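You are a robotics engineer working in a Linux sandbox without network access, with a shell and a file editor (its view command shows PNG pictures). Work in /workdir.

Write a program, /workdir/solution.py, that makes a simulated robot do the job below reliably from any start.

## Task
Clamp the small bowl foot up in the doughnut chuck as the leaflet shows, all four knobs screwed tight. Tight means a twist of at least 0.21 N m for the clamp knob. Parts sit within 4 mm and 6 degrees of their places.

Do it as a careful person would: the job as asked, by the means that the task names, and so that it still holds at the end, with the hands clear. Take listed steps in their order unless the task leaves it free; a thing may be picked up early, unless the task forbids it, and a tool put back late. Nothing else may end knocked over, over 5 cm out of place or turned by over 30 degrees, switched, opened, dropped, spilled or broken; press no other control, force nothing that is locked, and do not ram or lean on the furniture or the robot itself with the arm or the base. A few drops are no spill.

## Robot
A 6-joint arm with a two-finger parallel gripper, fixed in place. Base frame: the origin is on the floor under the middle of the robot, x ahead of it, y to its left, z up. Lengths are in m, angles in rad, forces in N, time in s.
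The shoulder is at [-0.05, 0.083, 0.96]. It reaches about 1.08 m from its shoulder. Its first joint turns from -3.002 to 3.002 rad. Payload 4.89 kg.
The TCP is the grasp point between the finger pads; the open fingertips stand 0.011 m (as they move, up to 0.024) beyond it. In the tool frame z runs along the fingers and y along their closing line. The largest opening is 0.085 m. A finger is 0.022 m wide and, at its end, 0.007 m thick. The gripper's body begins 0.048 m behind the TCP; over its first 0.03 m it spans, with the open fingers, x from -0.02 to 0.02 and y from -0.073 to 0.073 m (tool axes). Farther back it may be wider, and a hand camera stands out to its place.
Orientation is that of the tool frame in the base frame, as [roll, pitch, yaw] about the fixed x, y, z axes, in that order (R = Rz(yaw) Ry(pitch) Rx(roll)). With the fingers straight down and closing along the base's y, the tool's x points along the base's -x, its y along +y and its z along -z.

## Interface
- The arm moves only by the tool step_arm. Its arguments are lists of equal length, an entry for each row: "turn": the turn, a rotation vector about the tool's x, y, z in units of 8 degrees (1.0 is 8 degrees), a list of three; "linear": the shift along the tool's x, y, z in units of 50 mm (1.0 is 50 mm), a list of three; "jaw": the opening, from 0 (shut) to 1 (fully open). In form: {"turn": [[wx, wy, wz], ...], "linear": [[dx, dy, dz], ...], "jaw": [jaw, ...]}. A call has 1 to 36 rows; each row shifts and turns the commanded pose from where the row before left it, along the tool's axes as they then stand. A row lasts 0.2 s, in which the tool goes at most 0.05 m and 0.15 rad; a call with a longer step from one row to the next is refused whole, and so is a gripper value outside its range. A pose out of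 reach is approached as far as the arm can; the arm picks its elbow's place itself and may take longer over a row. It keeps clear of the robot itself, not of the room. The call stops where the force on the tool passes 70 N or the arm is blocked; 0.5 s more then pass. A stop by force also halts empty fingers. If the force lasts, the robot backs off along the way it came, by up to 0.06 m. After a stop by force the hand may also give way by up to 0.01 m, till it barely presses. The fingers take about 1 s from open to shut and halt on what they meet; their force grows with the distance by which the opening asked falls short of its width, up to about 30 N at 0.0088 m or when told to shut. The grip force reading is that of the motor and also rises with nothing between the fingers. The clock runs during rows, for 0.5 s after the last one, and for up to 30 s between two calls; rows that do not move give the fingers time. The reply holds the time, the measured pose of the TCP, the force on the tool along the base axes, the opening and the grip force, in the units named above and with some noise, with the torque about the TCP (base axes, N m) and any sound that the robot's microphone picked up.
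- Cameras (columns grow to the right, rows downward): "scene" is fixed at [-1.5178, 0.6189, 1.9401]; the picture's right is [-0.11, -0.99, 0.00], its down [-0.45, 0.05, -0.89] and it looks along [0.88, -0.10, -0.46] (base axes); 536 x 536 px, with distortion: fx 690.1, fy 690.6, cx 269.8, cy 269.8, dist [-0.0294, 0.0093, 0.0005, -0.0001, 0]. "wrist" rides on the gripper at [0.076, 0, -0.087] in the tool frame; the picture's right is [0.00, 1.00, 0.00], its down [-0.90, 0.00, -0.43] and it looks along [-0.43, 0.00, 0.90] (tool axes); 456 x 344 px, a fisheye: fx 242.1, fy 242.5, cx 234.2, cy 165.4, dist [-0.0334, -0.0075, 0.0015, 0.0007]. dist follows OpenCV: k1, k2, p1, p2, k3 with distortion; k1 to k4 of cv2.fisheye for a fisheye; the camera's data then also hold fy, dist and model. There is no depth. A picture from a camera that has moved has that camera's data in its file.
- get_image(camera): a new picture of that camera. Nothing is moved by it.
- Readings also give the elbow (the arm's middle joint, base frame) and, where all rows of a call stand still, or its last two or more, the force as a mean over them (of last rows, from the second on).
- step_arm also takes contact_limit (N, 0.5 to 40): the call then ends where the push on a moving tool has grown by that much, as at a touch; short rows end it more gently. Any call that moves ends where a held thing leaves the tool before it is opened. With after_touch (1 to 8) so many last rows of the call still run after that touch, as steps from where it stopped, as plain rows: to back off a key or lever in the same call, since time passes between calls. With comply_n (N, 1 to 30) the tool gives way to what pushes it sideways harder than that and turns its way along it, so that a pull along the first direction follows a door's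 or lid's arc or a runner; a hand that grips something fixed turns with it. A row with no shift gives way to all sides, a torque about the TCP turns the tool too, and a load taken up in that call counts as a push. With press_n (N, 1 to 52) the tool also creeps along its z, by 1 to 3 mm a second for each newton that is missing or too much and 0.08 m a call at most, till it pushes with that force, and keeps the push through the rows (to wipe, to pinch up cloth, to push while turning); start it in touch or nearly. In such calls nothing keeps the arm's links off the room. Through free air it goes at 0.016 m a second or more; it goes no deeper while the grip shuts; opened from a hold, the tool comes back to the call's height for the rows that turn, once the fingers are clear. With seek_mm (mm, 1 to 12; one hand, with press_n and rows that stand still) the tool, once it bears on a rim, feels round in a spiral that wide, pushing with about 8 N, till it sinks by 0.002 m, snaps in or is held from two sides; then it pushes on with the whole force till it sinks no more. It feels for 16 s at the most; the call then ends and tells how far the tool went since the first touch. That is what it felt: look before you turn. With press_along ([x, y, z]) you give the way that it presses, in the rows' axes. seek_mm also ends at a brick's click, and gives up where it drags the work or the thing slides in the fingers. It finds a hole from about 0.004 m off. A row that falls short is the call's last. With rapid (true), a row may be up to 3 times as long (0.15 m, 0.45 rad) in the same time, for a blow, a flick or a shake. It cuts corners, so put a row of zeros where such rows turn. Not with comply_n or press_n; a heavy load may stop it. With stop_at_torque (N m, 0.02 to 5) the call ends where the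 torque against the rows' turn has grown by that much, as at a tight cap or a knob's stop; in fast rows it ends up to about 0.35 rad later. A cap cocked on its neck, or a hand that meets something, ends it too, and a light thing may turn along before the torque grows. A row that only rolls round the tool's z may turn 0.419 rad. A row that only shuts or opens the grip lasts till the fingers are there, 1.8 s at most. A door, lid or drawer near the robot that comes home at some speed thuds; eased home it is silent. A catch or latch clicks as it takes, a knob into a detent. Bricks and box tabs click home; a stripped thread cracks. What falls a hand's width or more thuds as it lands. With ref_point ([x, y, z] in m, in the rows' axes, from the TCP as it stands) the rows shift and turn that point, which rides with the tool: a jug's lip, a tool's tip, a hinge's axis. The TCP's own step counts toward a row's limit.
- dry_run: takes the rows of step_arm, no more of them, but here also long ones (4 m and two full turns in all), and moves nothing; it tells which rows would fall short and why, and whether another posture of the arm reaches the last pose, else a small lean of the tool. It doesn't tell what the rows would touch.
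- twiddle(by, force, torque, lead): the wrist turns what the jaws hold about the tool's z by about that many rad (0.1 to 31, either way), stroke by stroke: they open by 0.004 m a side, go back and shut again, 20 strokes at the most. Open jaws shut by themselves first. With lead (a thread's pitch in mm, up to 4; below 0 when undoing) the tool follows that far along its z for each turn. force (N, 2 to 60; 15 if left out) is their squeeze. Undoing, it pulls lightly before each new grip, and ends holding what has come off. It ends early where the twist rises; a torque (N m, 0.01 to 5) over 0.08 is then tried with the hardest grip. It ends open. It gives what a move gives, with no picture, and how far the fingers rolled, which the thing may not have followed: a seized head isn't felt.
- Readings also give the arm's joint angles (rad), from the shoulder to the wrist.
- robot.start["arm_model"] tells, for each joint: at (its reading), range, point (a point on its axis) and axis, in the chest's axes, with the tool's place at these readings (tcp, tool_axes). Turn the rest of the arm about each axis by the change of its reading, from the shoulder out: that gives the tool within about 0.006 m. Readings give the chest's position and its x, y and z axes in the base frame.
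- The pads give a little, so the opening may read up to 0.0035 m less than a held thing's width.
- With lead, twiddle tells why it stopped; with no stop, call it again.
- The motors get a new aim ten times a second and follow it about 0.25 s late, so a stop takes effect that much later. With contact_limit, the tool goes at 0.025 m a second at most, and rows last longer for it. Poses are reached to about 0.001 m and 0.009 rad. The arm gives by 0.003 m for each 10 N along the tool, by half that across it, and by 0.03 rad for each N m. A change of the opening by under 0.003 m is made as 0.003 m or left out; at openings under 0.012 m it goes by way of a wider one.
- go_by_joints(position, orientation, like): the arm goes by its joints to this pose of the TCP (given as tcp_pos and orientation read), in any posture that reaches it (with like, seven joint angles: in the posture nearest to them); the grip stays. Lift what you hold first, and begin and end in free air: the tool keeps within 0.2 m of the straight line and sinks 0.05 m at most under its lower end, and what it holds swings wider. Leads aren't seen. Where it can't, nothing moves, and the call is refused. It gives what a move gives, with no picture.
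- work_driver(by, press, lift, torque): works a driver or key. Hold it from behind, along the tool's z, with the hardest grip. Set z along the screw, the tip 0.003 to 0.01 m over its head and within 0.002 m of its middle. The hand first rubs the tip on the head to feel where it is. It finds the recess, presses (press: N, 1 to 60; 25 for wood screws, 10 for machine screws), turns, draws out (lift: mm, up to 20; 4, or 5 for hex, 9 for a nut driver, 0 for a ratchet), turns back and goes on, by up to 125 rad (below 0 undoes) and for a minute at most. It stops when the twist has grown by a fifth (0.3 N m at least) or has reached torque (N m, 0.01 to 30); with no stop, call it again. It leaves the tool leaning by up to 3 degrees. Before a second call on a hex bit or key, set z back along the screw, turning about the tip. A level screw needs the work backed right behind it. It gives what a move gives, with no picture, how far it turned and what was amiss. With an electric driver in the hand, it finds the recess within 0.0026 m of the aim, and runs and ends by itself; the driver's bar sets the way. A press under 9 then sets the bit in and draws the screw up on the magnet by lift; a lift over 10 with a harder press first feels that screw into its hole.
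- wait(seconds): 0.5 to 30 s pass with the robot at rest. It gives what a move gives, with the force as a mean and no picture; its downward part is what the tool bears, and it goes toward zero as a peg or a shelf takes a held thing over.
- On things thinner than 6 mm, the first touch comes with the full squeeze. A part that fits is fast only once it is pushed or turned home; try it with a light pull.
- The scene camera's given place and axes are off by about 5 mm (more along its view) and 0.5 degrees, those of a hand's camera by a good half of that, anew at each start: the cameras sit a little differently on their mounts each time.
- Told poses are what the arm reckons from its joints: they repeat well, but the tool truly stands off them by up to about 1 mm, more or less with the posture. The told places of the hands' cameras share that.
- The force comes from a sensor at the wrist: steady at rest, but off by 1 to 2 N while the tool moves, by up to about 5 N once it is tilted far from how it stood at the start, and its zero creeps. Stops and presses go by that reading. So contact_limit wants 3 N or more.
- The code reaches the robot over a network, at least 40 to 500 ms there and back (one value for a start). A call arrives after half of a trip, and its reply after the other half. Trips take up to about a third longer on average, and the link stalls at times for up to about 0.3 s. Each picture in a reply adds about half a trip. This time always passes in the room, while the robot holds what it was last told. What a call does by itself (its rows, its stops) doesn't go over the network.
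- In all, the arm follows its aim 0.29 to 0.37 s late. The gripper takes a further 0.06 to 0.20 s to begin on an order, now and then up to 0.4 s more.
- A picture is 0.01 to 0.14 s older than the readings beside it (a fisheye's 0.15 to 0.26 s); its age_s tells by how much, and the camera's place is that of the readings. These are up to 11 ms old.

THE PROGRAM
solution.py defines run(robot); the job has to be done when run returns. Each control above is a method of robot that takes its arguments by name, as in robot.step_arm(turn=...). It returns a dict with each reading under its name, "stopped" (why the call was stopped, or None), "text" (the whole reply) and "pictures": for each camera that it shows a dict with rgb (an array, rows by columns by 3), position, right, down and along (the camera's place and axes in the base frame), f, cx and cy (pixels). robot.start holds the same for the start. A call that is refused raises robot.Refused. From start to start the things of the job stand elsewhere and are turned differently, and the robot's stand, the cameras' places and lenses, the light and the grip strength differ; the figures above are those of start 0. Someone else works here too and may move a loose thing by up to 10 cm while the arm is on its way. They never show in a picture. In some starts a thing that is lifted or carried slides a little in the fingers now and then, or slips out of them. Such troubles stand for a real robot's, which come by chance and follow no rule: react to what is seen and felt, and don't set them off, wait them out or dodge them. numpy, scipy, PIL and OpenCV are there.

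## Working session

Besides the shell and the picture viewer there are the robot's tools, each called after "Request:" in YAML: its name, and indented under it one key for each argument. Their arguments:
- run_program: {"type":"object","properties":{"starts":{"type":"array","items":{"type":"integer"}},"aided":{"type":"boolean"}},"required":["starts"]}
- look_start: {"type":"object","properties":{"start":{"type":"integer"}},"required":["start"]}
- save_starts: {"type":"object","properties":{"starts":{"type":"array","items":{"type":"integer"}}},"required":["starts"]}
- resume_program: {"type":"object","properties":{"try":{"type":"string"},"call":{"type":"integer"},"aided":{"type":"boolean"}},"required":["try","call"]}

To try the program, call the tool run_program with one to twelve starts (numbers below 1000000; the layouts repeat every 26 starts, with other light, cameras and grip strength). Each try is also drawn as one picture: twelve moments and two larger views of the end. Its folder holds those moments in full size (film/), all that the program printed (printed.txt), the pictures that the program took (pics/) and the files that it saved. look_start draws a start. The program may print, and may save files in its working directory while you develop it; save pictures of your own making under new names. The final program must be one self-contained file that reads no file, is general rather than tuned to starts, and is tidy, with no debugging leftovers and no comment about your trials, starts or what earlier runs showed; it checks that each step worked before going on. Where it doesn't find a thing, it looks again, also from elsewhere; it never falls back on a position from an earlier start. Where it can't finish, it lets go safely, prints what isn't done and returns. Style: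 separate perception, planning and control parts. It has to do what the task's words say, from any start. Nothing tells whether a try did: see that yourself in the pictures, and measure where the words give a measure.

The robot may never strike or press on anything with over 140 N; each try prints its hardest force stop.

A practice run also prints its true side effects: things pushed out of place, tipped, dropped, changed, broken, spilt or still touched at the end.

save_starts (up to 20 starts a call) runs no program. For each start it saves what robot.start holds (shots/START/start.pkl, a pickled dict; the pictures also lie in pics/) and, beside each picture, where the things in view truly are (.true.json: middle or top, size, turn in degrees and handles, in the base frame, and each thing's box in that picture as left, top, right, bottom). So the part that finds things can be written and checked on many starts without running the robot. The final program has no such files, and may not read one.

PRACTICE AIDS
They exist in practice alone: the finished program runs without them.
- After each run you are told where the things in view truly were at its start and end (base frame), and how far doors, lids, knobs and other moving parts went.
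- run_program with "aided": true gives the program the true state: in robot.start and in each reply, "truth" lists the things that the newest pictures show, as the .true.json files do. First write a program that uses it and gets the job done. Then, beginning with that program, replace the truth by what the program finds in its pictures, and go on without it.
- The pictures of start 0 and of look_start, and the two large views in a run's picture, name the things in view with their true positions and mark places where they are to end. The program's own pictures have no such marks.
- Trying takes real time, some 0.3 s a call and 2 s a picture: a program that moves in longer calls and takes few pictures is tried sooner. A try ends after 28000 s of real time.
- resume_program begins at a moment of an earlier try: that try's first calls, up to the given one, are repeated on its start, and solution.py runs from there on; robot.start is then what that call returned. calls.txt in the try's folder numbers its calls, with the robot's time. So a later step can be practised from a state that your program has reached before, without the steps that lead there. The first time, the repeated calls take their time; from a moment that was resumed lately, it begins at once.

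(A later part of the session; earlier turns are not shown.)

View /workdir/view/f1.png

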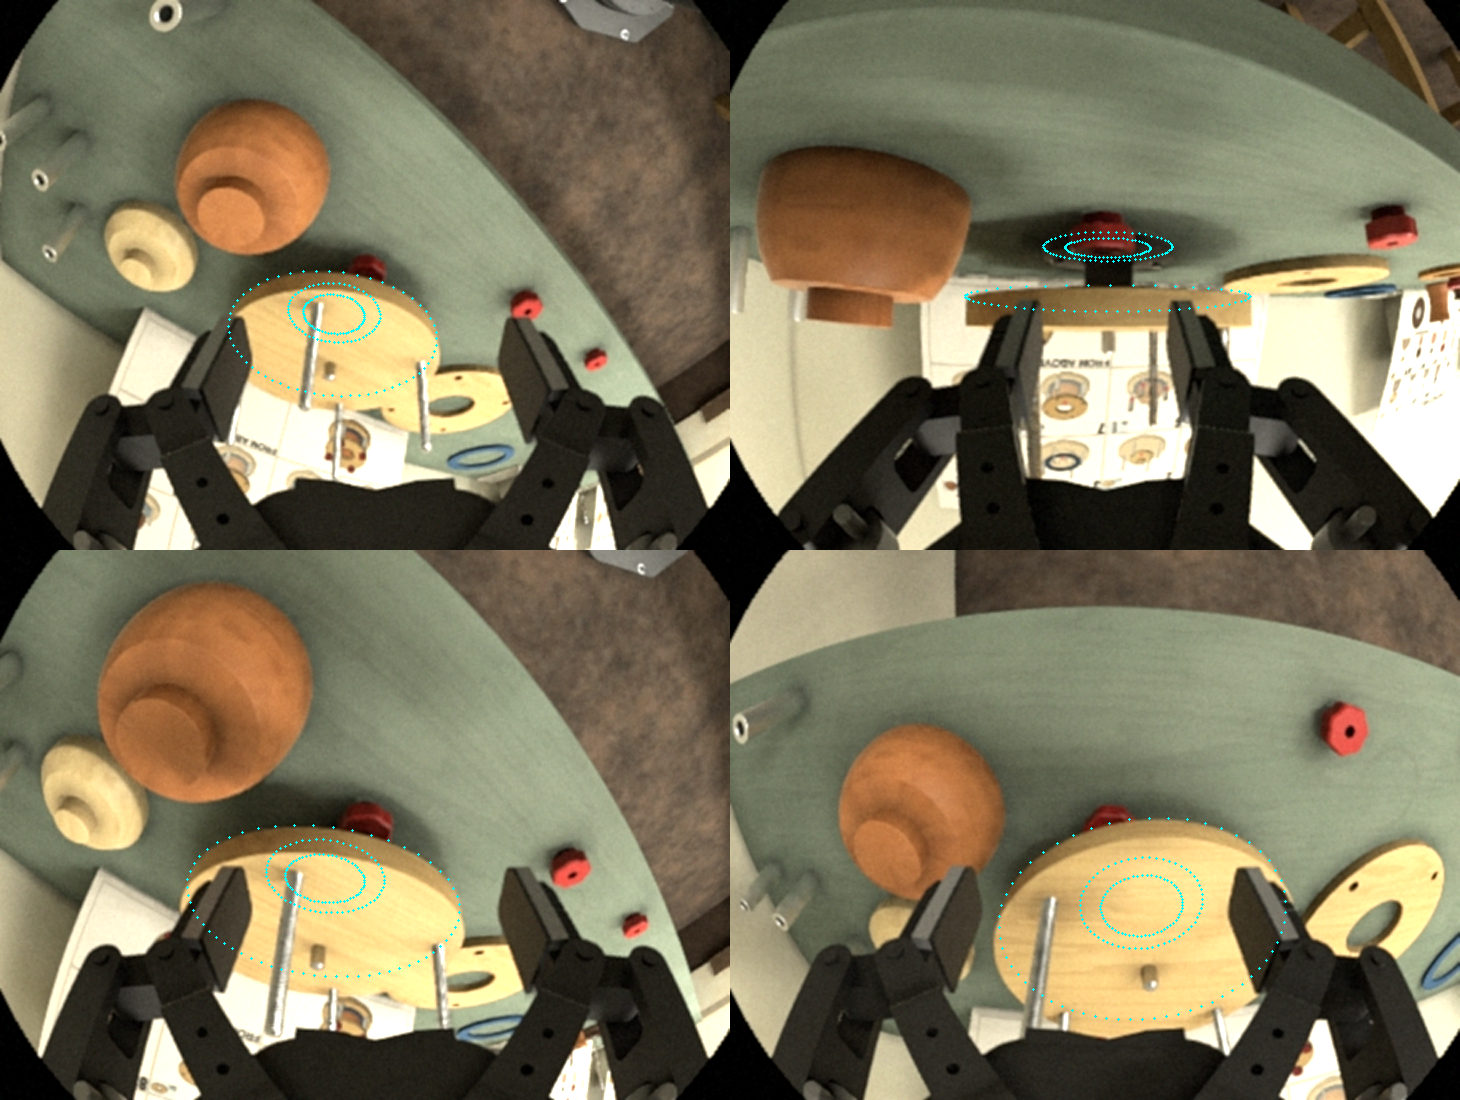

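```bash
cd /workdir && cp -r src dev/src_v7 && wc -l src/* && cat src/05_dims* src/32_space*
```

```text
   121 src/00_head.py
   116 src/05_dims.py
   183 src/10_camera.py
   129 src/12_bench.py
   110 src/14_edges.py
    56 src/16_fit.py
   172 src/17_parts.py
   109 src/18_fallen.py
   132 src/20_scene.py
    77 src/30_kin.py
   133 src/32_space.py
   350 src/34_plan.py
   116 src/40_arm.py
   388 src/50_job.py
  2192 total


# ------------------------------------------------------------------- the parts

# Tints of the materials (see `tint`), as differences from the bench's green.
WOOD = np.array([0.232, -0.225, 0.3])
PALE_WOOD = np.array([0.195, -0.188, 0.2])
RUBBER = np.array([-0.24, 0.37, -0.17])
CORK = np.array([0.36, -0.34, 0.19])
CHERRY = np.array([0.49, -0.31, -0.15])
RED = np.array([1.0, 0.06, -0.5])
PAPER = np.array([0.10, 0.055, 0.35])
STEEL = np.array([0.1, 0.06, 0.3])

# The chuck's frame lies in the middle of its disc's top, with a stud on its x axis.
CHUCK_Z, CHUCK_RADIUS, CHUCK_THICKNESS = BENCH_Z + 0.056, 0.096, 0.018
STUDS = 0.079 * heading(np.arange(4) * np.pi / 2)
STUD_RADIUS, STUD_HEIGHT, PIN_HEIGHT = 0.004, 0.084, 0.015


@dataclass(frozen=True, eq=False)
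class Kind:
    """A turned part; its frame lies in the middle of its underside."""
    name: str
    material: np.ndarray
    profile: tuple
    bore: float = 0.0

    @property
    def radius(self):
        return max(radius for radius, _ in self.profile)

    @property
    def height(self):
        return self.profile[-1][1]


BLOCK = Kind("centring block", PALE_WOOD,
             ((0.048, 0), (0.048, 0.014), (0.036, 0.028), (0.016, 0.028), (0.016, 0.040)))
PAD = Kind("rim pad", RUBBER, ((0.068, 0), (0.068, 0.008)), bore=0.049)
BOWL = Kind("bowl", CHERRY, ((0.0554, 0), (0.0554, 0.012), (0.053, 0.024), (0.0487, 0.035), (0.0415, 0.046),
                             (0.022, 0.046), (0.022, 0.060)))
COLLAR = Kind("cork collar", CORK, ((0.044, 0), (0.044, 0.008)), bore=0.023)
SLEEVE = Kind("stop sleeve", STEEL, ((0.0094, 0), (0.0094, 0.062)), bore=0.0045)
RING = Kind("clamp ring", WOOD, ((0.092, 0), (0.092, 0.012)), bore=0.034)
KNOB = Kind("clamp knob", RED, ((0.011, 0), (0.011, 0.006), (0.0153, 0.007), (0.0153, 0.018)), bore=0.0036)
RING_HOLE, KNOB_MOUTH = 0.005, 0.0044
THREAD, LEAD = 0.008, 0.00125   # how far a knob is screwed down, and by how much in one turn
DISC = Kind("chuck", WOOD, ((CHUCK_RADIUS, 0), (CHUCK_RADIUS, CHUCK_THICKNESS)))
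STUD = Kind("stud", STEEL, ((STUD_RADIUS, 0), (STUD_RADIUS, STUD_HEIGHT)))

# The leaflet's order, and for each part the places of its underside in the chuck's frame.
SEATS = {BLOCK: [0 * UP], PAD: [0 * UP], BOWL: [0.008 * UP], COLLAR: [0.054 * UP], SLEEVE: list(STUDS),
         RING: [0.062 * UP], KNOB: list(STUDS + 0.074 * UP)}
PARTS = tuple(SEATS)
FLAT, SYMMETRIC = (PAD, COLLAR, RING), (PAD, COLLAR, RING, SLEEVE)


@dataclass(eq=False)
class Thing:
    kind: Kind
    frame: Pose

    @property
    def middle(self):
        return self.frame.to_base(UP * self.kind.height / 2)

    @property
    def tilt(self):
        return angle_between(self.frame.R[:, 2], UP)

    @property
    def on_its_side(self):
        return self.kind in (SLEEVE, KNOB) and abs(np.cos(self.tilt)) < 0.7

    @property
    def stands_on_bench(self):
        return self.tilt < 0.001 and abs(self.frame.p[2] - BENCH_Z) < 0.0005

    def overlaps(self, other):
        """Whether another of its kind could not be where it is said to be, as this one is in the way."""
        x, y, z = (other.middle - self.middle) @ self.frame.R
        return np.hypot(x, y) < 1.7 * self.kind.radius and abs(z) < max(1.5 * self.kind.radius, 0.8 * self.kind.height)

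    def flipped(self):
        """The same body, taken to stand on its other end."""
        return Thing(self.kind, self.frame @ Pose(UP * self.kind.height, np.diag([1.0, -1.0, -1.0])))

    def resting(self):
        """Its stable poses on the bench at about this place."""
        kind, place, yaw = self.kind, at_height(self.middle, BENCH_Z), bearing(self.frame.R[:, 2])
        upright = Thing(kind, standing(place))
        spins = {KNOB: np.arange(8) * np.pi / 4, SLEEVE: (0, 0.3, -0.3)}.get(kind, ())
        lying = [along(kind, place + UP * kind.radius, heading(yaw + spin)) for spin in spins]
        return [upright] + [upright.flipped()] * (kind not in SYMMETRIC) + lying

    def surface(self, faces=True):
        """Points about 10 mm apart on the part's flank, and on the faces of a flat one."""
        profile = np.array(self.kind.profile)
        if faces and self.kind in FLAT:
            profile = np.array([(self.kind.bore, 0), *profile, (self.kind.bore, self.kind.height)])
        steps = np.r_[0, np.cumsum(np.linalg.norm(np.diff(profile, axis=0), axis=1))]
        marks = np.union1d(steps, np.arange(0, steps[-1], 0.012))
        rings = zip(np.interp(marks, steps, profile[:, 0]), np.interp(marks, steps, profile[:, 1]))
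        return self.frame.to_base(np.concatenate([circle(radius, height, max(8, int(radius * 700)))[0]
                                                  for radius, height in rings]))


def frames_along(axes):
    """Rotation matrices whose z lies along these directions."""
    side = unit(np.cross(axes, [0.31, 0.95, 0.02]))
    return np.stack([side, np.cross(axes, side), axes], -1)


def along(kind, middle, axis):
    return Thing(kind, Pose(middle - axis * kind.height / 2, frames_along(axis)))


@lru_cache
def hand_points(gap):
    """Points on the hand in the tool frame, the margin to keep round each, and which lie behind the pads."""
    points = [circle(0.039, -back, 20)[0] for back in (0.1, 0.117, 0.134, 0.15)]
    plug = np.array([(-0.053, -0.018, -0.115), (-0.02, 0.018, -0.083)])
    for low, high in [*hand_boxes(gap), plug]:
        spacing = 0.008 if high[2] > -0.01 else 0.016
        marks = [np.linspace(a, b, int(np.ceil((b - a) / spacing - 0.01)) + 1) for a, b in zip(low, high)]
        box = np.array(list(product(*marks)))
        points.append(box[np.any((box == low) | (box == high), axis=1)])
    points = np.concatenate(points)
    behind = points[:, 2] < finger_reach(gap) - 0.037
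    camera = np.array([[0.08, 0, -0.097], [0.055, 0, -0.122]])
    return np.concatenate([points, camera]), np.r_[behind * 0.002, 0.02, 0.022], np.r_[behind, True, True]


def cylinders_of(thing, margin):
    """Rows of (middle, axis, radius, half height, bore) that cover a part."""
    rows, kind = [], thing.kind
    for (below, low), (above, high) in zip(kind.profile, kind.profile[1:]):
        cuts = np.linspace(0, 1, int(abs(above - below) / 0.005) + 2) if high > low else []
        for first, last in zip(cuts, cuts[1:]):
            radius = max(below + first * (above - below), below + last * (above - below))
            middle = thing.frame.to_base(UP * (low + (first + last) / 2 * (high - low)))
            bore = kind.bore - margin if kind.bore > 0.01 else -1.0
            half = (last - first) * (high - low) / 2
            rows.append([*middle, *thing.frame.R[:, 2], radius + margin, half + margin, bore])
    return rows


def post(foot, radius, height):
    return [*(foot + UP * height / 2), *UP, radius, height / 2, -1.0]


def cylinder_distance(points, cylinders):
    middles, axes, (radius, half, bore) = cylinders[:, :3], cylinders[:, 3:6], cylinders[:, 6:].T
    along = points @ axes.T - np.sum(middles * axes, 1)
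    square = np.sum(points ** 2, 1)[:, None] - 2 * points @ middles.T + np.sum(middles ** 2, 1)
    out = np.sqrt(np.maximum(square - along ** 2, 0))
    out, along = np.maximum(out - radius, bore - out), np.abs(along) - half
    return np.min(np.hypot(np.maximum(out, 0), np.maximum(along, 0)) + np.minimum(np.maximum(out, along), 0), axis=1)


class Space:
    """What the arm has to keep clear of."""

    CARD_HEIGHT, CARD_LEAN = 0.31, np.radians(22)

    def __init__(self, kinematics, bench, chuck, seated=(), loose=(), clutter=()):
        self.kinematics, self.bench = kinematics, bench
        rows = [post(chuck.p - UP * (CHUCK_THICKNESS + 0.001), CHUCK_RADIUS + 0.001, CHUCK_THICKNESS + 0.001),
                post(at_height(chuck.p, BENCH_Z), 0.045, CHUCK_Z - BENCH_Z), post(chuck.p, 0.005, PIN_HEIGHT)]
        rows += [post(foot, STUD_RADIUS + 0.001, STUD_HEIGHT) for foot in chuck.to_base(STUDS)]
        rows += [row for thing in seated for row in cylinders_of(thing, 0.0005)]
        rows += [row for thing in loose for row in cylinders_of(thing, 0.002)]
        self.cylinders = np.array(rows + [post(*piece) for piece in clutter])

    def distance(self, points):
        """From each point to the nearest obstacle, the bench top aside."""
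        x, y, z = self.bench.frame.to_tool(points).T
        (_, right), (back, left) = self.bench.low, self.bench.high
        distances = [cylinder_distance(points, self.cylinders), back - x, y - right, left + 0.1 - y]
        for foot, right, left in self.bench.cards:
            face = (foot - x) * np.cos(self.CARD_LEAN) + z * np.sin(self.CARD_LEAN)
            beyond = np.stack([face, np.maximum(right - y, y - left), z - self.CARD_HEIGHT])
            distances.append(np.linalg.norm(np.maximum(beyond, 0), axis=0) + np.minimum(beyond.max(0), 0) - 0.003)
        return np.min(distances, 0)

    def room(self, pose, gap, load=None, target=None):
        """Least clearance of arm, hand and load (points in the tool frame); negative where the pose is out of reach.

        `target` (cylinders) is a part that only the finger pads may come near.
        """
        balls = self.kinematics.balls(pose)
        if balls is None:
            return -0.01
        points, margins, behind = hand_points(round(gap, 3))
        points = pose.to_base(points)
        room = np.inf if target is None else np.min(cylinder_distance(points[behind], target) - margins[behind]) + 0.006
        points, margins = np.concatenate([points, balls[0]]), np.r_[margins, balls[1]]
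        above = np.min(points[:, 2] - margins) - BENCH_Z
        if above < 0.0005:
            return above - 0.003
        if load is not None:
            room = min(room, self.distance(pose.to_base(load)).min())
        return min(room, np.min(self.distance(points) - margins))

    def least_room(self, poses, gap, enough, **options):
        """Least room over some poses; it stops counting once that is under `enough`."""
        room = np.inf
        for pose in poses:
            room = min(room, self.room(pose, gap, **options))
            if room < enough:
                break
        return room

    def route(self, start, end, gap, load=None):
        """Corners of a clear way from one pose to another, level above the loose parts."""
        if end.near(start, 0.012, 0.1):
            return [start, end]
        hanging = np.concatenate([hand_points(round(gap, 3))[0], np.zeros((0, 3)) if load is None else load])
        lowest = BENCH_Z + 0.085 - min(np.min(hanging @ pose.R[2]) for pose in (start, end))
        level = max(start.p[2], end.p[2], lowest)
        ends = [(pose, self.room(pose, gap, load)) for pose in (start, end)]

        def over(pose, rise, pull):
            """Above a pose, drawn toward the chuck's front by parts of the way (across, along), or hanging plumb."""
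            place = self.bench.frame.to_tool(pose.p)
            place[:2] += np.multiply(pull[:2], [-0.08, 0.05] - place[:2])
            place = at_height(self.bench.frame.to_base(place), level + rise)
            return Pose.hand(place, pose.yaw) if pull[2] else Pose(place, pose.R)

        def clear(pose, margin):
            eased = [room - 0.002 + 4 * margin * np.linalg.norm(pose.p - near.p) for near, room in ends]
            return self.room(pose, gap, load) > min(margin, *eased)

        def way_by(rise, first, last, steep):
            """Straight up by the part `steep` of the rise, across, and down likewise; with what speaks against it."""
            up, down = (pose.shifted(UP * steep * (level + rise - pose.p[2])) for pose in (start, end))
            way = [start, up, over(start, rise, first), over(end, rise, last), down, end]
            length = np.linalg.norm(np.diff([pose.p for pose in way], axis=0), axis=1).sum()
            return length - 0.4 * steep + 0.15 * (first[2] + last[2]), way

        rises = (0, 0.013, 0.04, 0.09, 0.16)
        pulls = ((0, 0, False), (0.3, 0.3, False), (0.6, 0, False), (0.6, 0.6, False), (0, 0, True), (1, 1, True))
        ways = sorted((way_by(*choice) for choice in product(rises, pulls, pulls, (1, 0.6, 0.3, 0))),
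                      key=lambda way: way[0])
        for margin, (_, way) in product((0.02, 0.006, 0.001), ways):
            if all(clear(pose, margin) for pose in self.kinematics.through(way, 0.02)):
                return way
        raise Trouble("no clear way for the arm")
```

```bash
cd /workdir && cat src/34_plan*
```

```text
@dataclass(frozen=True)
class Hold:
    """How a part is held and seated; heights are measured from its underside."""
    width: float        # gap between the fingers on it
    tips: float         # height that the fingertips go down to
    offset: float = 0.0     # from its axis to the middle of the wall that is gripped
    lean: float = 0.0       # most that the hand may lean while seating it
    drop: float = 0.0       # left for it to fall, where the inner finger meets the part below
    ease: float = 0.0       # by which the hand rises before it lets go
    spare: float = 0.012    # by which the fingers open to let go
    along: float = 0.0      # where the fingertips go on its axis when it lies on its side


HOLDS = {BLOCK: Hold(0.032, 0.030, lean=0.45),
         PAD: Hold(0.019, 0.003, offset=0.0575, drop=0.019, ease=0.004, spare=0.007),
         BOWL: Hold(0.044, 0.048, lean=0.45),
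         COLLAR: Hold(0.023, 0.003, offset=0.0325, drop=0.011, ease=0.0005, spare=0.007),
         SLEEVE: Hold(0.019, 0.028, lean=1.0, along=0.036),
         RING: Hold(0.060, 0.003, offset=0.0625, spare=0.0045),
         KNOB: Hold(0.0315, 0.004, along=0.0105)}
SPINS = np.arange(24) * np.pi / 12
LEANS = np.radians([0, 12, 24, 35, 45, 54, 64])
ROOMY, OPENING = 0.010, 0.012
LEAST_ROOMS = (0.001, -0.002, -0.005)   # beyond the margins of the obstacles; the smaller ones only in need


def slack(kind):
    """How far a part can slide down in the fingers and still be held."""
    return kind.height - HOLDS[kind].tips


def in_fingers(thing, tool, gap):
    """A held part in the tool frame. Along their closing line the fingers fix its place better than a picture can."""
    load = Thing(thing.kind, tool.inverse() @ thing.frame)
    across = np.sign(load.middle[1]) * (thing.kind.radius - gap / 2) * (thing.kind in FLAT)
    return Thing(thing.kind, load.frame.shifted([0, across - load.middle[1], 0]))


def tipped(kind, middle, tilt, yaw):
    """Frame of a part whose axis is tipped by `tilt` toward `yaw`."""
    axes = turn(UP * yaw) @ turn([0, tilt, 0])
    return Pose(middle - axes[:, 2] * kind.height / 2, axes)


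def grip_width(kind, held):
    """Gap between the fingers on a part that has this frame in the tool's."""
    return kind.height if abs(held.R[1, 2]) > 0.7 else HOLDS[kind].width


def tips_at(point, width, yaw, lean, aside=0.0):
    """Tool pose with the fingertips, `aside` from their middle, at a point."""
    hand = Pose.hand(point, yaw, lean)
    return hand.shifted(-hand.R @ [aside, 0, finger_reach(width)])


def grips_lying(thing, lean):
    """A part on its side is gripped across its axis or by its two ends."""
    kind, hold = thing.kind, HOLDS[thing.kind]
    depth = UP * max(-0.003, 0.002 + 0.011 * np.sin(lean) - kind.radius)
    frames = [tipped(kind, thing.middle, end.tilt, bearing(end.frame.R[:, 2]))
              for end in [thing] + [thing.flipped()] * (kind is SLEEVE)]
    for way in (1, -1):
        for frame in frames:
            point = frame.to_base(UP * hold.along) + depth
            yield tips_at(point, hold.width, bearing(-way * frame.R[:, 2]), way * lean), frame
        for side in (1, -1) if abs(np.cos(thing.tilt)) < 0.1 else ():
            yield tips_at(thing.middle + depth, kind.height, bearing(side * frames[0].R[:, 1]), way * lean), frames[0]


def grips_standing(thing, lean, to_seat):
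    """A part on either end is gripped across its axis, or by its wall if it is a ring; a knob to screw, dead centre."""
    kind, hold, sink = thing.kind, HOLDS[thing.kind], 0.011 * np.sin(lean)
    base = thing.frame if thing.tilt < np.pi / 2 else thing.flipped().frame
    on_its_head = thing.tilt >= np.pi / 2 and kind not in SYMMETRIC
    tips = 0.002 if on_its_head else hold.tips
    for yaw, way, side in product(SPINS, (1, -1) if lean else (1,), (1, -1) if hold.offset else (0,)):
        frame = base @ tipped(kind, UP * kind.height / 2, np.pi, yaw + np.pi * (way > 0)) if on_its_head else base
        if kind is SLEEVE:
            contacts = product((-0.004 * way,) if lean else (0, 0.004, -0.004), (tips, tips + 0.012))
        else:
            aside, lowest = 0.006 * min(lean / 0.6, 1), max(tips - sink, 0.0012) if hold.offset else tips
            contacts = [(way * aside, lowest + sink - aside * np.sin(lean))]
            contacts += [(0.005, tips), (-0.005, tips)] * (kind is KNOB and not lean and not to_seat)
        for aside, height in contacts:
            point = side * hold.offset * heading(yaw + np.pi / 2) + UP * height
            yield base @ tips_at(point, hold.width, yaw, way * lean, aside), frame


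def grips(thing, lean, to_seat):
    """Tool poses that close on a part, leaning by so much; each with the frame that the part is then held by."""
    if thing.kind in (BLOCK, BOWL) and thing.tilt > np.pi / 3:
        return ()
    return grips_lying(thing, lean) if thing.on_its_side else grips_standing(thing, lean, to_seat)


def steps_along(way, count):
    """So many shifts on each leg of a way that starts at zero."""
    return [start + part * (end - start) for start, end in zip([0 * UP, *way], way) if np.any(end != start)
            for part in np.arange(1, count + 1) / count]


@dataclass
class Pick:
    """A way to take a part: from `hover` to `grip`, then through the `exits`; `goals` are frames it may go to."""
    thing: Thing
    frame: Pose
    hover: Pose
    grip: Pose
    exits: list
    cost: float
    lean: float = 0.0
    goals: tuple = ()
    seats_it: bool = False

    @property
    def width(self):
        return grip_width(self.thing.kind, self.grip.inverse() @ self.frame)


class Planner:
    """Chooses grips, places to put things, and places to look from.

    `least` is the room that the hand must have; poses near the `failed` ones are shunned.
    """

    def __init__(self, kinematics, scene):
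        self.kinematics, self.scene = kinematics, scene
        self.failed, self.least = [], LEAST_ROOMS[0]

    def failures_near(self, pose):
        return sum(pose.near(failed, 0.03, 0.4) for failed in self.failed)

    def space(self, without=None):
        scene = self.scene
        return Space(self.kinematics, scene.bench, scene.chuck, scene.seated,
                     [thing for thing in scene.loose if thing is not without], scene.clutter)

    def space_at_step(self, kind, without):
        """The space as it will be when the parts before this kind are seated."""
        scene, earlier = self.scene, PARTS[:PARTS.index(kind)]
        seated = [Thing(other, standing(seat)) for other in earlier for seat in scene.free_seats(other)]
        loose = [thing for thing in scene.loose if thing.kind not in earlier and thing is not without]
        return Space(self.kinematics, scene.bench, scene.chuck, scene.seated + seated, loose, scene.clutter)

    def seat_frames(self, kind):
        seats, yaw = self.scene.free_seats(kind), bearing(self.scene.chuck.R[:, 0])
        return [standing(seat, yaw + spin) for seat in seats for spin in (SPINS[::6] if kind is RING else SPINS)]

    @staticmethod
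    def entry(kind, goal):
        """How far above a goal a part is brought before it is lowered by feel."""
        on_chuck = goal.p[2] > CHUCK_Z - 0.005
        return slack(kind) + 0.009 + (CHUCK_Z + STUD_HEIGHT - goal.p[2] if on_chuck else 0.01)

    def best_goal(self, space, kind, held, goals, first_will_do=False):
        """Of the frames that a held part may go to, the one with room and with the hand least turned."""
        hold, in_hand = HOLDS[kind], held.inverse()
        entries = [(goal @ in_hand).shifted(UP * self.entry(kind, goal)) for goal in goals]
        awkwardness = [0.002 * abs(wrap(pose.yaw - self.scene.bench.yaw)) + 0.004 * self.failures_near(pose)
                       for pose in entries]
        best, best_score = None, -np.inf
        for index in np.argsort(awkwardness):
            if ROOMY - awkwardness[index] <= best_score:
                break
            goal, tool = goals[index], goals[index] @ in_hand
            if tool.R[2, 2] > -0.5:
                continue
            low = hold.drop + 0.012 if hold.offset and goal.p[2] > CHUCK_Z - 0.005 else 0.0
            poses = [tool.shifted(UP * rise) for rise in np.linspace(low, self.entry(kind, goal), 5)]
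            room = space.least_room(poses, grip_width(kind, held) + hold.spare, self.least)
            if room >= self.least and min(room, ROOMY) - awkwardness[index] > best_score:
                best, best_score = goal, min(room, ROOMY) - awkwardness[index]
                if first_will_do:
                    break
        return best

    def ways_out(self, space, thing):
        """Shifts (a little up, aside, up) by which a part comes out freely, the shortest first."""
        points, away = thing.surface(), bearing(thing.middle - self.scene.chuck.p)
        needed = min(space.distance(points).min() - 0.001, 0.004)
        directions = heading(np.array([away, bearing(self.kinematics.shoulder - thing.middle), away + 0.7, away - 0.7]))

        def is_free(way):
            return all(space.distance(points + shift).min() > needed for shift in steps_along(way, 6))

        ways = []
        for slide in [0 * UP] + [length * direction for length in (0.02, 0.04, 0.07) for direction in directions]:
            lifts = (0.02, 0.012, 0.005, 0.0005) if slide.any() else (0.02,)
            free = list(filter(is_free, (np.cumsum([lift * UP, slide, (0.07 - lift) * UP], axis=0) for lift in lifts)))
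            ways += free[:1] + free[1:][-1:]
        return ways

    @staticmethod
    def lean_cost(lean):
        return 0.015 * lean + 0.02 * lean ** 2

    def pick_with(self, space, thing, grip, frame, ways):
        """The pick that uses this grip, without goals as yet; None where the hand has no room."""
        width, target = grip_width(thing.kind, grip.inverse() @ frame), np.array(cylinders_of(thing, 0.0))
        backing = [grip.shifted(-back * grip.R[:, 2]) for back in (0, 0.015, 0.035, 0.07)]
        room = space.least_room(backing, width + OPENING, self.least, target=target)
        for way in ways if room >= self.least else ():
            if space.least_room(map(grip.shifted, steps_along(way, 2)), width, self.least) >= self.least:
                hidden = 1 - np.mean(in_sight(thing.surface(), backing[-1].to_base(CAMERA), self.scene.screens()))
                at_limit = self.kinematics.balls(backing[-1].shifted(0.04 * UP)) is None
                cost = (0.002 * abs(wrap(grip.yaw - self.scene.bench.yaw)) - min(room, ROOMY)
                        + 0.01 * hidden + 0.01 * at_limit
                        + self.lean_cost(angle_between(grip.R[:, 2], -UP)) + 0.2 * (grip.p[2] - thing.middle[2])
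                        + 0.02 * self.failures_near(backing[-1]) + 0.008 * (width != HOLDS[thing.kind].width))
                return Pick(thing, frame, backing[-1], grip, [grip.shifted(shift) for shift in way], cost)
        return None

    def plan(self, space, thing, leans, goals, seats_it):
        """The best pick of a part after which it can be put at one of the goals."""
        ways, best = self.ways_out(space, thing), None
        for lean in leans if ways else ():
            picks = [self.pick_with(space, thing, grip, frame, ways) for grip, frame in grips(thing, lean, seats_it)]
            for pick in sorted(filter(None, picks), key=lambda pick: pick.cost)[:8]:
                if best and pick.cost >= best.cost:
                    break
                if self.best_goal(space, thing.kind, pick.grip.inverse() @ pick.frame, goals, first_will_do=True):
                    best = replace(pick, lean=lean, goals=goals, seats_it=seats_it)
            if best and best.cost < self.lean_cost(lean + 0.2) - 0.2 * ROOMY:
                break
        return best

    def plan_seating(self, thing, space=None):
        """A pick after which the part can go straight onto the chuck."""
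        kind = thing.kind
        if thing.tilt > np.pi / 4 and kind not in SYMMETRIC:
            return None
        leans = LEANS[3:] if thing.on_its_side else LEANS[LEANS <= HOLDS[kind].lean]
        return self.plan(space or self.space(thing), thing, leans, self.seat_frames(kind), True)

    def rests_at(self, space, kind, spot, quarters):
        """Frames of a part that rests so many quarter turns from upright; on its side only where it can be stood up."""
        if quarters != 1:
            return [tipped(kind, spot + UP * kind.height / 2, quarters * np.pi / 2, spin) for spin in SPINS]
        frames = [tipped(kind, spot + UP * kind.radius, np.pi / 2, yaw) for yaw in self.scene.bench.yaw + SPINS[6:19:2]]
        upright = self.rests_at(space, kind, spot, 0)
        return [frame for frame in frames if self.plan(space, Thing(kind, frame), LEANS[3:4], upright, False)]

    def plan_move(self, thing, leans, quarters):
        """A pick that brings a part to a free spot, to rest there so many quarter turns from upright."""
        space = self.space(thing)
        for spot in self.free_spots(space, thing.kind, thing.middle, thing):
            pick = self.plan(space, thing, leans, self.rests_at(space, thing.kind, spot, quarters), False)
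            if pick:
                return pick
        return None

    def plan_shift(self, thing):
        """A pick that brings a part into the open, a quarter turn nearer to upright if there is room for that."""
        quarters = 1 if thing.on_its_side else 2 * (thing.kind is KNOB and thing.tilt > np.pi / 4)
        righting = self.plan_move(thing, LEANS[3:], quarters - 1) if quarters else None
        return righting or self.plan_move(thing, LEANS, quarters)

    def plan_room(self, thing):
        """A pick that takes a close neighbour away from a part."""
        def gap(other):
            return apart(other.middle, thing.middle) - other.kind.radius - thing.kind.radius

        neighbours = sorted((other for other in self.scene.loose if other is not thing and gap(other) < 0.05), key=gap)
        return next(filter(None, map(self.plan_shift, neighbours)), None)

    def next_pick(self, kind):
        """The best way to get on with the parts of this kind; None where the hand has no room for any."""
        tries = list(product(LEAST_ROOMS, (self.plan_seating, self.plan_shift)))
        for self.least, plan in (*tries[:-2], (LEAST_ROOMS[0], self.plan_room), *tries[-2:]):
            picks = [pick for pick in map(plan, self.scene.loose_of(kind)) if pick]
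            if picks:
                return min(picks, key=lambda pick: pick.cost)
        return None

    def early_shift(self):
        """A pick that moves a small part away from the chuck, if it could not be taken there in its turn."""
        for self.least, thing in product(LEAST_ROOMS, self.scene.loose_of(KNOB) + self.scene.loose_of(SLEEVE)):
            if apart(thing.middle, self.scene.chuck.p) < 0.2:
                pick = not self.plan_seating(thing, self.space_at_step(thing.kind, thing)) and self.plan_shift(thing)
                if pick:
                    return pick
        return None

    def adjusted(self, pick):
        """The same pick for the part's newest place; None if it has gone or the hand has no room any more."""
        thing, space = pick.thing, self.space(pick.thing)
        near = [choice for choice in grips(thing, pick.lean, pick.seats_it) if choice[0].near(pick.grip, 0.015, 0.15)]
        if thing not in self.scene.loose or not near:
            return None
        held = pick.grip.to_tool(pick.frame.p)
        grip, frame = min(near, key=lambda choice: np.linalg.norm(choice[0].to_tool(choice[1].p) - held))
        self.least -= 0.001
        fresh = self.pick_with(space, thing, grip, frame, self.ways_out(space, thing))
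        return fresh and replace(fresh, lean=pick.lean, goals=pick.goals, seats_it=pick.seats_it)

    def free_spots(self, space, kind, near, without=None, count=3):
        """A few places on the bench where a part stands free and can be taken for seating."""
        grid = Grid(self.scene.chuck.p, 0.3, 0.7, 0.015, self.scene.bench.yaw)
        points = grid.points(BENCH_Z).reshape(-1, 3)
        later = self.space_at_step(kind, without)
        around = np.min([where.distance(points + UP * z) for where in (space, later) for z in (0.005, 0.045)], 0)
        around, edge = around - kind.radius, self.scene.bench.room_at(points) - kind.radius
        score = (np.minimum(around, 0.05) + 0.5 * np.minimum(edge, 0.08) - 0.08 * np.linalg.norm(points - near, axis=1)
                 - np.maximum(np.linalg.norm(points - self.kinematics.shoulder, axis=1) - 0.85, 0))
        score[(around < 0.008) | (edge < 0.015)] = -np.inf
        for _ in range(15):
            spot = points[score.argmax()]
            if score.max() == -np.inf or count == 0:
                return
            score[np.linalg.norm(points - spot, axis=1) < 0.05] = -np.inf
            if self.plan(later, Thing(kind, standing(spot)), LEANS[:1], self.seat_frames(kind), True):
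                count -= 1
                yield spot

    def viewpoints(self, kind, point, distance):
        """Free poses from which the camera looks straight at a point, high enough to pass over a lost part."""
        space, poses = self.space(), []
        for swerve, lean in product((0, 0.75, -0.75, 1.5, -1.5, 2.2, -2.2), (-0.25, 0.05, 0.3, 0.65)):
            hand = Pose.hand(point, self.scene.bench.yaw + swerve, lean)
            pose = hand.shifted(-hand.R @ (CAMERA + distance * CAMERA_AXIS))
            if (pose.p[2] > BENCH_Z + 0.08 + 1.5 * kind.radius and space.room(pose, OPEN) > 0.02
                    and not self.failures_near(pose)
                    and in_sight(point[None], pose.to_base(CAMERA), self.scene.screens())[0]):
                poses.append(pose)
        return poses

    def best_view(self, kind, camera, points, weights):
        """A pose that shows the thick of the weighted points, as far as it can be seen, and many of the others."""
        def gain(pose):
            return weights @ camera.shows(points, pose) * (1 - 0.04 * abs(wrap(pose.yaw - self.scene.bench.yaw)))

        crowding = (cdist(points, points) < 0.07) @ weights
        for focus in np.argsort(-weights * crowding)[:200]:
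            poses = [pose for pose in self.viewpoints(kind, points[focus], max(0.3, 0.26 + kind.radius))
                     if camera.shows(points[[focus]], pose)[0] > 0.3]
            weights[focus] = 0
            if poses:
                return max(poses, key=gain)
        raise Trouble("no place to look from")

    def views_round(self, lead):
        """Three poses that show a lead from sides as different as may be, and from above if they can."""
        poses, eyes = self.viewpoints(lead.kind, lead.point, 0.2 + 1.5 * lead.kind.radius), [lead.view.place]
        for _ in range(min(3, len(poses))):
            places = np.array([pose.to_base(CAMERA) for pose in poses])
            best = np.argmax(np.linalg.norm(places[:, None] - eyes, axis=-1).min(1) + 1.5 * places[:, 2])
            eyes.append(places[best])
            yield poses.pop(best)
```

```bash
cd /workdir && cat src/50_job*
```

```text
# --------------------------------------------------------------------- the job

class Job:
    """Takes the leaflet's steps in their order, checks each, and mends what goes wrong."""

    TORQUE = 0.32

    def __init__(self, robot):
        self.kinematics = Kinematics(robot.start)
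        self.arm = arm = Arm(robot, self.kinematics)
        pictures, self.home = robot.start["pictures"], arm.pose
        self.first_views = [View(pictures["scene"]), View(pictures["wrist"], arm.mount, arm.pose, arm.gap)]
        self.scene = self.planner = self.overview = None
        self.load, self.last_seen = None, None

    def do(self):
        self.persist(self.survey, tries=3)
        self.persist(self.clear_chuck_side)
        for kind in PARTS:
            self.persist(lambda: self.seat_all(kind))
        self.persist(self.check_knobs)
        self.stand_clear()

    def persist(self, step, tries=12):
        for left in reversed(range(tries)):
            try:
                return step()
            except TROUBLES as trouble:
                if not left or isinstance(trouble, Hopeless):
                    raise
                print(f"Trying again: {trouble}.")
                self.free_hand()

    # Looking

    def look(self):
        view = self.arm.look()
        view.screens = self.scene.screens()
        return view

    def sight_chuck(self):
        """Rough place of the chuck, from the first pictures or from turning the hand where it stood at first."""
        arm, home = self.arm, self.home
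        views, self.first_views = self.first_views, []
        for swerve in (0, 0.9, -0.9, None):
            tinted = [(view, bench_tint(view)) for view in views]
            middle, score = max([spot_chuck(*pair) for pair in tinted if pair[1] is not None] + [(None, 0.0)],
                                key=lambda found: found[1])
            if score > 0.3:
                return middle
            if swerve is not None:
                arm.travel(Pose.hand(home.p, bearing(home.p) + swerve, 0.3))
                views = [arm.look()]
        raise Trouble("the chuck is nowhere in sight")

    def survey(self):
        """Measures chuck and bench from several sides, and notes all that stands on the bench."""
        self.arm.mount[:] = 0
        arm, middle = self.arm, self.sight_chuck()
        arm.open_to(OPEN)
        arm.travel(Pose.hand(at_height(middle - 0.12 * heading(bearing(middle)), 1.1), bearing(middle)))
        first = arm.look()
        green = bench_tint(first)
        if green is None:
            raise Trouble("no bench in view")
        middle = spot_chuck(first, green)[0]
        yaw = bench_facing(first, green, middle)
        around, views = standing(at_height(middle, 0.0), yaw), []
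        for place, swerve in (((0, -0.2, 1.0), 0), ((0.01, -0.02, 0.96), -1.2), ((0.03, 0, 0.94), 0),
                              ((0.01, 0.02, 0.96), 1.2), ((0, 0.2, 1.0), 0), ((0, 0.45, 1.0), 0)):
            arm.travel(self.kinematics.within_reach(Pose.hand(around.to_base(place), yaw + swerve)))
            views.append(arm.look())
        chuck = measure_chuck(views[:5], middle, green)
        bench = measure_bench([first, *views[::2], views[-1]], green, chuck.p, yaw)
        self.scene = Scene(PartFinder(green), bench, chuck)
        self.planner, self.overview = Planner(self.kinematics, self.scene), views
        for view in views:
            view.screens = self.scene.screens()
        self.scene.update(views)
        self.scene.note_clutter(views)

    def look_from(self, pose):
        self.go(pose)
        self.arm.open_to(OPEN)
        return self.look()

    def likely_places(self, kind, points):
        """Middle of a search and weights for its points: round where a part was last seen, else the survey's gaps."""
        if self.last_seen is not None:
            return self.last_seen, 0.1 + np.exp(-np.sum((points - self.last_seen)[:, :2] ** 2, 1) / 0.15 ** 2)
        middle = np.mean([self.scene.chuck.p] + [thing.middle for thing in self.scene.loose_of(kind)], 0)
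        gaps = np.prod([1 - view.shows(points) for view in self.overview], 0)
        return middle, (0.1 + gaps) / (0.2 + np.linalg.norm(points - middle, axis=1))

    def search(self, kind):
        """Looks from new places till none of this kind is missing; unless one fell, first only for upright ones."""
        scene, followed = self.scene, []
        points, upright_only = scene.resting_places(kind), 0 if scene.fallen is kind else 8
        near, unseen = self.likely_places(kind, points)
        for count in range(24):
            if kind not in scene.missing():
                break
            view = self.look_from(self.planner.best_view(kind, self.overview[0], points, unseen))
            unseen *= 0.9 * 0.05 ** view.shows(points)
            scene.update([view])
            fresh = [lead for lead in (leads(kind, view, scene) if count >= upright_only else ())
                     if sum(lead.passes(point) < 0.02 for point in followed) <= count // 8]
            for lead in sorted(fresh[:4], key=lambda lead: apart(lead.point, near))[:2]:
                if kind in scene.missing():
                    followed.append(lead.point)
                    scene.examine(lead, [view] + [self.look_from(pose) for pose in self.planner.views_round(lead)])
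            if count == 5:
                scene.fallen = None
        scene.fallen = None

    # Moving parts

    def go(self, pose):
        load = None
        if self.load:
            sunk = self.load.surface() - slack(self.load.kind) * UP @ pose.R
            load = np.concatenate([self.load.surface(), sunk])
        try:
            self.arm.travel(*self.planner.space().route(self.arm.aim, pose, self.arm.gap, load)[1:])
        except Trouble:
            self.planner.failed.append(pose)
            raise

    def take(self, pick):
        """Looks at the part once more, grips it and lifts it clear."""
        arm, kind = self.arm, pick.thing.kind
        self.last_seen = pick.thing.middle
        self.go(pick.hover)
        arm.open_to(pick.width + OPENING)
        self.scene.update([self.look()], pick.thing.middle)
        pick = self.planner.adjusted(pick)
        if pick is None:
            raise Trouble(f"the {kind.name} is not where it was, or something has come in its way")
        arm.travel(pick.hover, step=0.01)
        self.scene.loose.remove(pick.thing)
        try:
            arm.reach_for(pick.grip.p)
            arm.shut_on(pick.width)
            self.load = in_fingers(Thing(kind, pick.frame), arm.pose, arm.gap)
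            for pose in pick.exits[:-1]:
                arm.creep(pose.p, 15)
        except Trouble:
            self.back_out(pick)
            raise
        arm.travel(pick.exits[-1], step=0.02)
        self.check_load()

    def back_out(self, pick):
        """After a pick that failed: leaves the part where it was, and goes back the way the hand came."""
        arm = self.arm
        if not self.load or arm.held_width:
            self.planner.failed.append(pick.hover)
        if arm.held_width:
            arm.feel(pick.grip.p - arm.aim.p, 15)
        self.scene.fallen = pick.thing.kind if self.load or arm.gap > 0.004 else None
        self.load = None
        arm.open_to(pick.width + OPENING)
        arm.travel(pick.hover, step=0.012)

    def check_load(self):
        """Measures anew how the part lies in the fingers."""
        match = self.scene.finder.fit_held(self.look(), self.load, slack(self.load.kind))
        if match.good:
            self.load = in_fingers(match.thing, self.arm.pose, self.arm.gap)

    def height_over(self, goal):
        return (self.arm.pose @ self.load.frame).p[2] - goal.p[2]

    def hover_over(self, goal, rise):
        self.arm.align((goal @ self.load.frame.inverse()).shifted(UP * rise), self.load.frame.p)

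    def lower(self, goal, enough):
        """Lowers the part by feel; True if it came to rest no more than `enough` over the goal."""
        for limit in (4, 6):
            touched = self.arm.feel(-UP * (self.height_over(goal) + 0.005), limit)
            if self.height_over(goal) < enough:
                return touched or self.arm.feel(-UP * 0.008)
        return False

    def bring(self, goals):
        """Carries the part to over the best of these frames, and returns that frame."""
        kind, held = self.load.kind, self.load.frame
        goal = self.planner.best_goal(self.planner.space(), kind, held, goals)
        if goal is None:
            raise Trouble(f"the hand has no room to put the {kind.name} down")
        self.go((goal @ held.inverse()).shifted(UP * self.planner.entry(kind, goal)))
        return goal

    def let_go(self, goal):
        arm, kind, hold = self.arm, self.load.kind, HOLDS[self.load.kind]
        rise = self.planner.entry(kind, goal) - self.height_over(goal)
        if goal.p[2] > CHUCK_Z - 0.005:
            arm.creep(arm.aim.p + hold.ease * UP, 15)
        gap, self.load, self.last_seen = grip_width(kind, self.load.frame) + hold.spare, None, goal.p
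        arm.open_to(gap)
        arm.creep(arm.aim.p + rise * UP, 10)

    def set_down(self, goals):
        """Puts the part on the bench; unless it came down upright and where expected, it has to be looked for."""
        kind, goal = self.load.kind, self.bring(goals)
        self.arm.feel(-UP * (self.height_over(goal) + 0.04))
        thing, as_expected = Thing(kind, goal), abs(self.height_over(goal)) < 0.004
        self.let_go(goal)
        if as_expected and thing.stands_on_bench:
            self.scene.loose.append(thing)
        else:
            self.scene.fallen = kind

    def free_hand(self):
        """After a trouble: whatever is still in the fingers goes back on the bench."""
        if self.load and self.arm.held_width:
            kind, place = self.load.kind, self.arm.pose.to_base(self.load.middle)
            for spot in self.planner.free_spots(self.planner.space(), kind, place):
                try:
                    return self.set_down([standing(spot, spin) for spin in SPINS])
                except Trouble as trouble:
                    print(f"While putting the {kind.name} down: {trouble}.")
                    if not self.arm.held_width:
                        break
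            else:
                raise Hopeless(f"no place to put the {kind.name} down")
        if self.load:
            self.scene.fallen = self.load.kind
            self.last_seen, self.load = self.arm.pose.to_base(self.load.middle), None

    # The leaflet's steps

    def clear_chuck_side(self):
        """Small parts that the growing stack would shut in are moved out beforehand."""
        for _ in range(8):
            for kind in self.scene.missing():
                self.search(kind)
            pick = self.planner.early_shift()
            if pick is None:
                return
            self.take(pick)
            self.set_down(pick.goals)

    def seat_all(self, kind):
        shifts = 0
        while True:
            self.search(kind)
            if not self.scene.free_seats(kind):
                return
            if not self.scene.loose_of(kind):
                raise Hopeless(f"a {kind.name} is nowhere to be seen")
            pick = self.planner.next_pick(kind)
            if pick is None:
                self.last_seen = self.scene.loose_of(kind)[0].middle
                self.scene.forget(kind, self.last_seen)
                raise Trouble(f"the hand has no room to take the {kind.name}")
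            shifts += not pick.seats_it
            if shifts > 8:
                raise Hopeless(f"the {kind.name} can't be brought to where it can be taken")
            self.take(pick)
            if pick.seats_it:
                self.seat(self.bring(pick.goals))
            else:
                self.set_down(pick.goals)

    def seat(self, goal):
        """Fits the held part onto its seat, which it hangs over, and checks the result."""
        kind = self.load.kind
        entry = self.planner.entry(kind, goal)
        for _ in range(4):
            self.check_load()
            self.hover_over(goal, entry)
            if self.insert(goal):
                break
            self.arm.creep(self.arm.aim.p + UP * (entry - self.height_over(goal)), 15)
        else:
            raise Trouble(f"the {kind.name} does not go onto its seat")
        if kind is KNOB:
            self.load, self.last_seen = None, goal.p
            self.tighten(goal.p, THREAD)
        else:
            self.let_go(goal)
        self.confirm(Thing(kind, goal))

    def insert(self, goal):
        """Lowers the part onto its seat, feeling round if it lands on a pin or stud; True if it went on."""
        arm, kind = self.arm, self.load.kind
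        for second in (False, True):
            if kind is KNOB:
                self.lower(goal, THREAD + 0.004)
                if arm.feel(UP * 0.005, 5):
                    return True
            elif self.lower(goal, HOLDS[kind].drop + 0.006 + slack(kind) * (kind is SLEEVE)):
                if kind is SLEEVE and self.height_over(goal) > 0.003:
                    # It may stand on the rim pad's edge; drawn outward against its stud, it goes by.
                    arm.creep(arm.aim.p + 0.001 * UP + 0.0015 * unit(goal.p - self.scene.chuck.p), 15)
                    arm.feel(-0.014 * UP, 6)
                return True
            if second or kind not in (BLOCK, SLEEVE, KNOB):
                return False
            arm.seek()

    def tighten(self, seat, rise):
        """Screws down the knob between the fingers, which stands so far over its seat."""
        arm, tool_z = self.arm, seat[2] + HOLDS[KNOB].tips + finger_reach(HOLDS[KNOB].width)
        for angle in (3, 20, 20, 20, 20, 20):
            rolled, tight = arm.screw(angle, self.TORQUE, LEAD)
            rise = max(rise - rolled * LEAD / (2 * np.pi), 0.0)
            if tight:
                break
            arm.align(Pose.hand(at_height(seat, tool_z + rise), arm.pose.yaw), np.zeros(3))
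        arm.creep(arm.aim.p + 0.03 * UP, 10)
        if not tight:
            raise Trouble("the knob does not get tight")

    def press_collar(self, seat):
        """Presses on the collar on both sides of the bowl's foot; True if its top lies at the right height."""
        arm, gap = self.arm, 0.056
        flush = Pose.hand(seat + UP * (COLLAR.height + finger_reach(gap)), arm.pose.yaw)
        arm.open_to(gap)
        arm.travel(flush.shifted(0.03 * UP))
        arm.feel(-0.036 * UP)
        if arm.pose.p[2] > flush.p[2] + 0.003:
            arm.seek()
        miss = arm.pose.p[2] - flush.p[2]
        arm.creep(arm.aim.p + 0.035 * UP, 15)
        return abs(miss) < 0.004

    def confirm(self, thing):
        """Checks that a part that was let go sits on its seat; block and sleeves were felt to go onto pin and studs."""
        if thing.kind is COLLAR:
            sits = self.press_collar(thing.frame.p)
        elif thing.kind in (BLOCK, SLEEVE):
            sits = True
        else:
            match = self.scene.finder.fit_free([self.look()], thing)
            sits = match.good and self.scene.is_on_seat(match.thing)
        if not sits:
            self.scene.fallen = thing.kind
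            raise Trouble(f"the {thing.kind.name} does not sit on its seat")
        self.scene.seated.append(thing)

    def check_knobs(self):
        """Once all are on, each knob is tried again, crosswise."""
        scene, hold = self.scene, HOLDS[KNOB]
        self.seat_all(KNOB)
        for seat in scene.chuck.to_base(SEATS[KNOB])[[0, 2, 1, 3]]:
            knob = min(scene.seated, key=lambda thing: np.linalg.norm(thing.frame.p - seat))
            grip = Pose.hand(at_height(seat, knob.frame.p[2] + hold.tips + finger_reach(hold.width)), scene.bench.yaw)
            self.go(grip.shifted(0.03 * UP))
            self.arm.open_to(hold.width + hold.spare)
            scene.seated.remove(knob)
            self.last_seen = seat
            self.arm.creep(grip.p, 6)
            self.tighten(seat, knob.frame.p[2] - seat[2])
            self.confirm(Thing(KNOB, standing(seat)))

    def stand_clear(self):
        bench = self.scene.bench
        self.go(Pose.hand(bench.frame.to_base([-0.12, 0.1, 0.32]), bench.yaw))

    def give_up(self):
        """Puts down what is held, where it is if nowhere else, and takes the hand away."""
        try:
            self.free_hand()
        except TROUBLES:
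            self.arm.feel(-UP * (self.arm.pose.p[2] - BENCH_Z))
            self.load = None
            self.arm.open_to(self.arm.gap + OPENING)
        if self.scene:
            self.stand_clear()

    def left_to_do(self):
        kinds = [kind for kind in PARTS if self.scene is None or self.scene.free_seats(kind)]
        return ", ".join(kind.name for kind in kinds) or "the last check of the knobs"


def run(robot):
    job = Job(robot)
    try:
        job.do()
        print("Done: the bowl is clamped and all four knobs are tight.")
    except TROUBLES as trouble:
        print(f"Stopped: {trouble}. Not done: {job.left_to_do()}.")
        with suppress(*TROUBLES):
            job.give_up()
```

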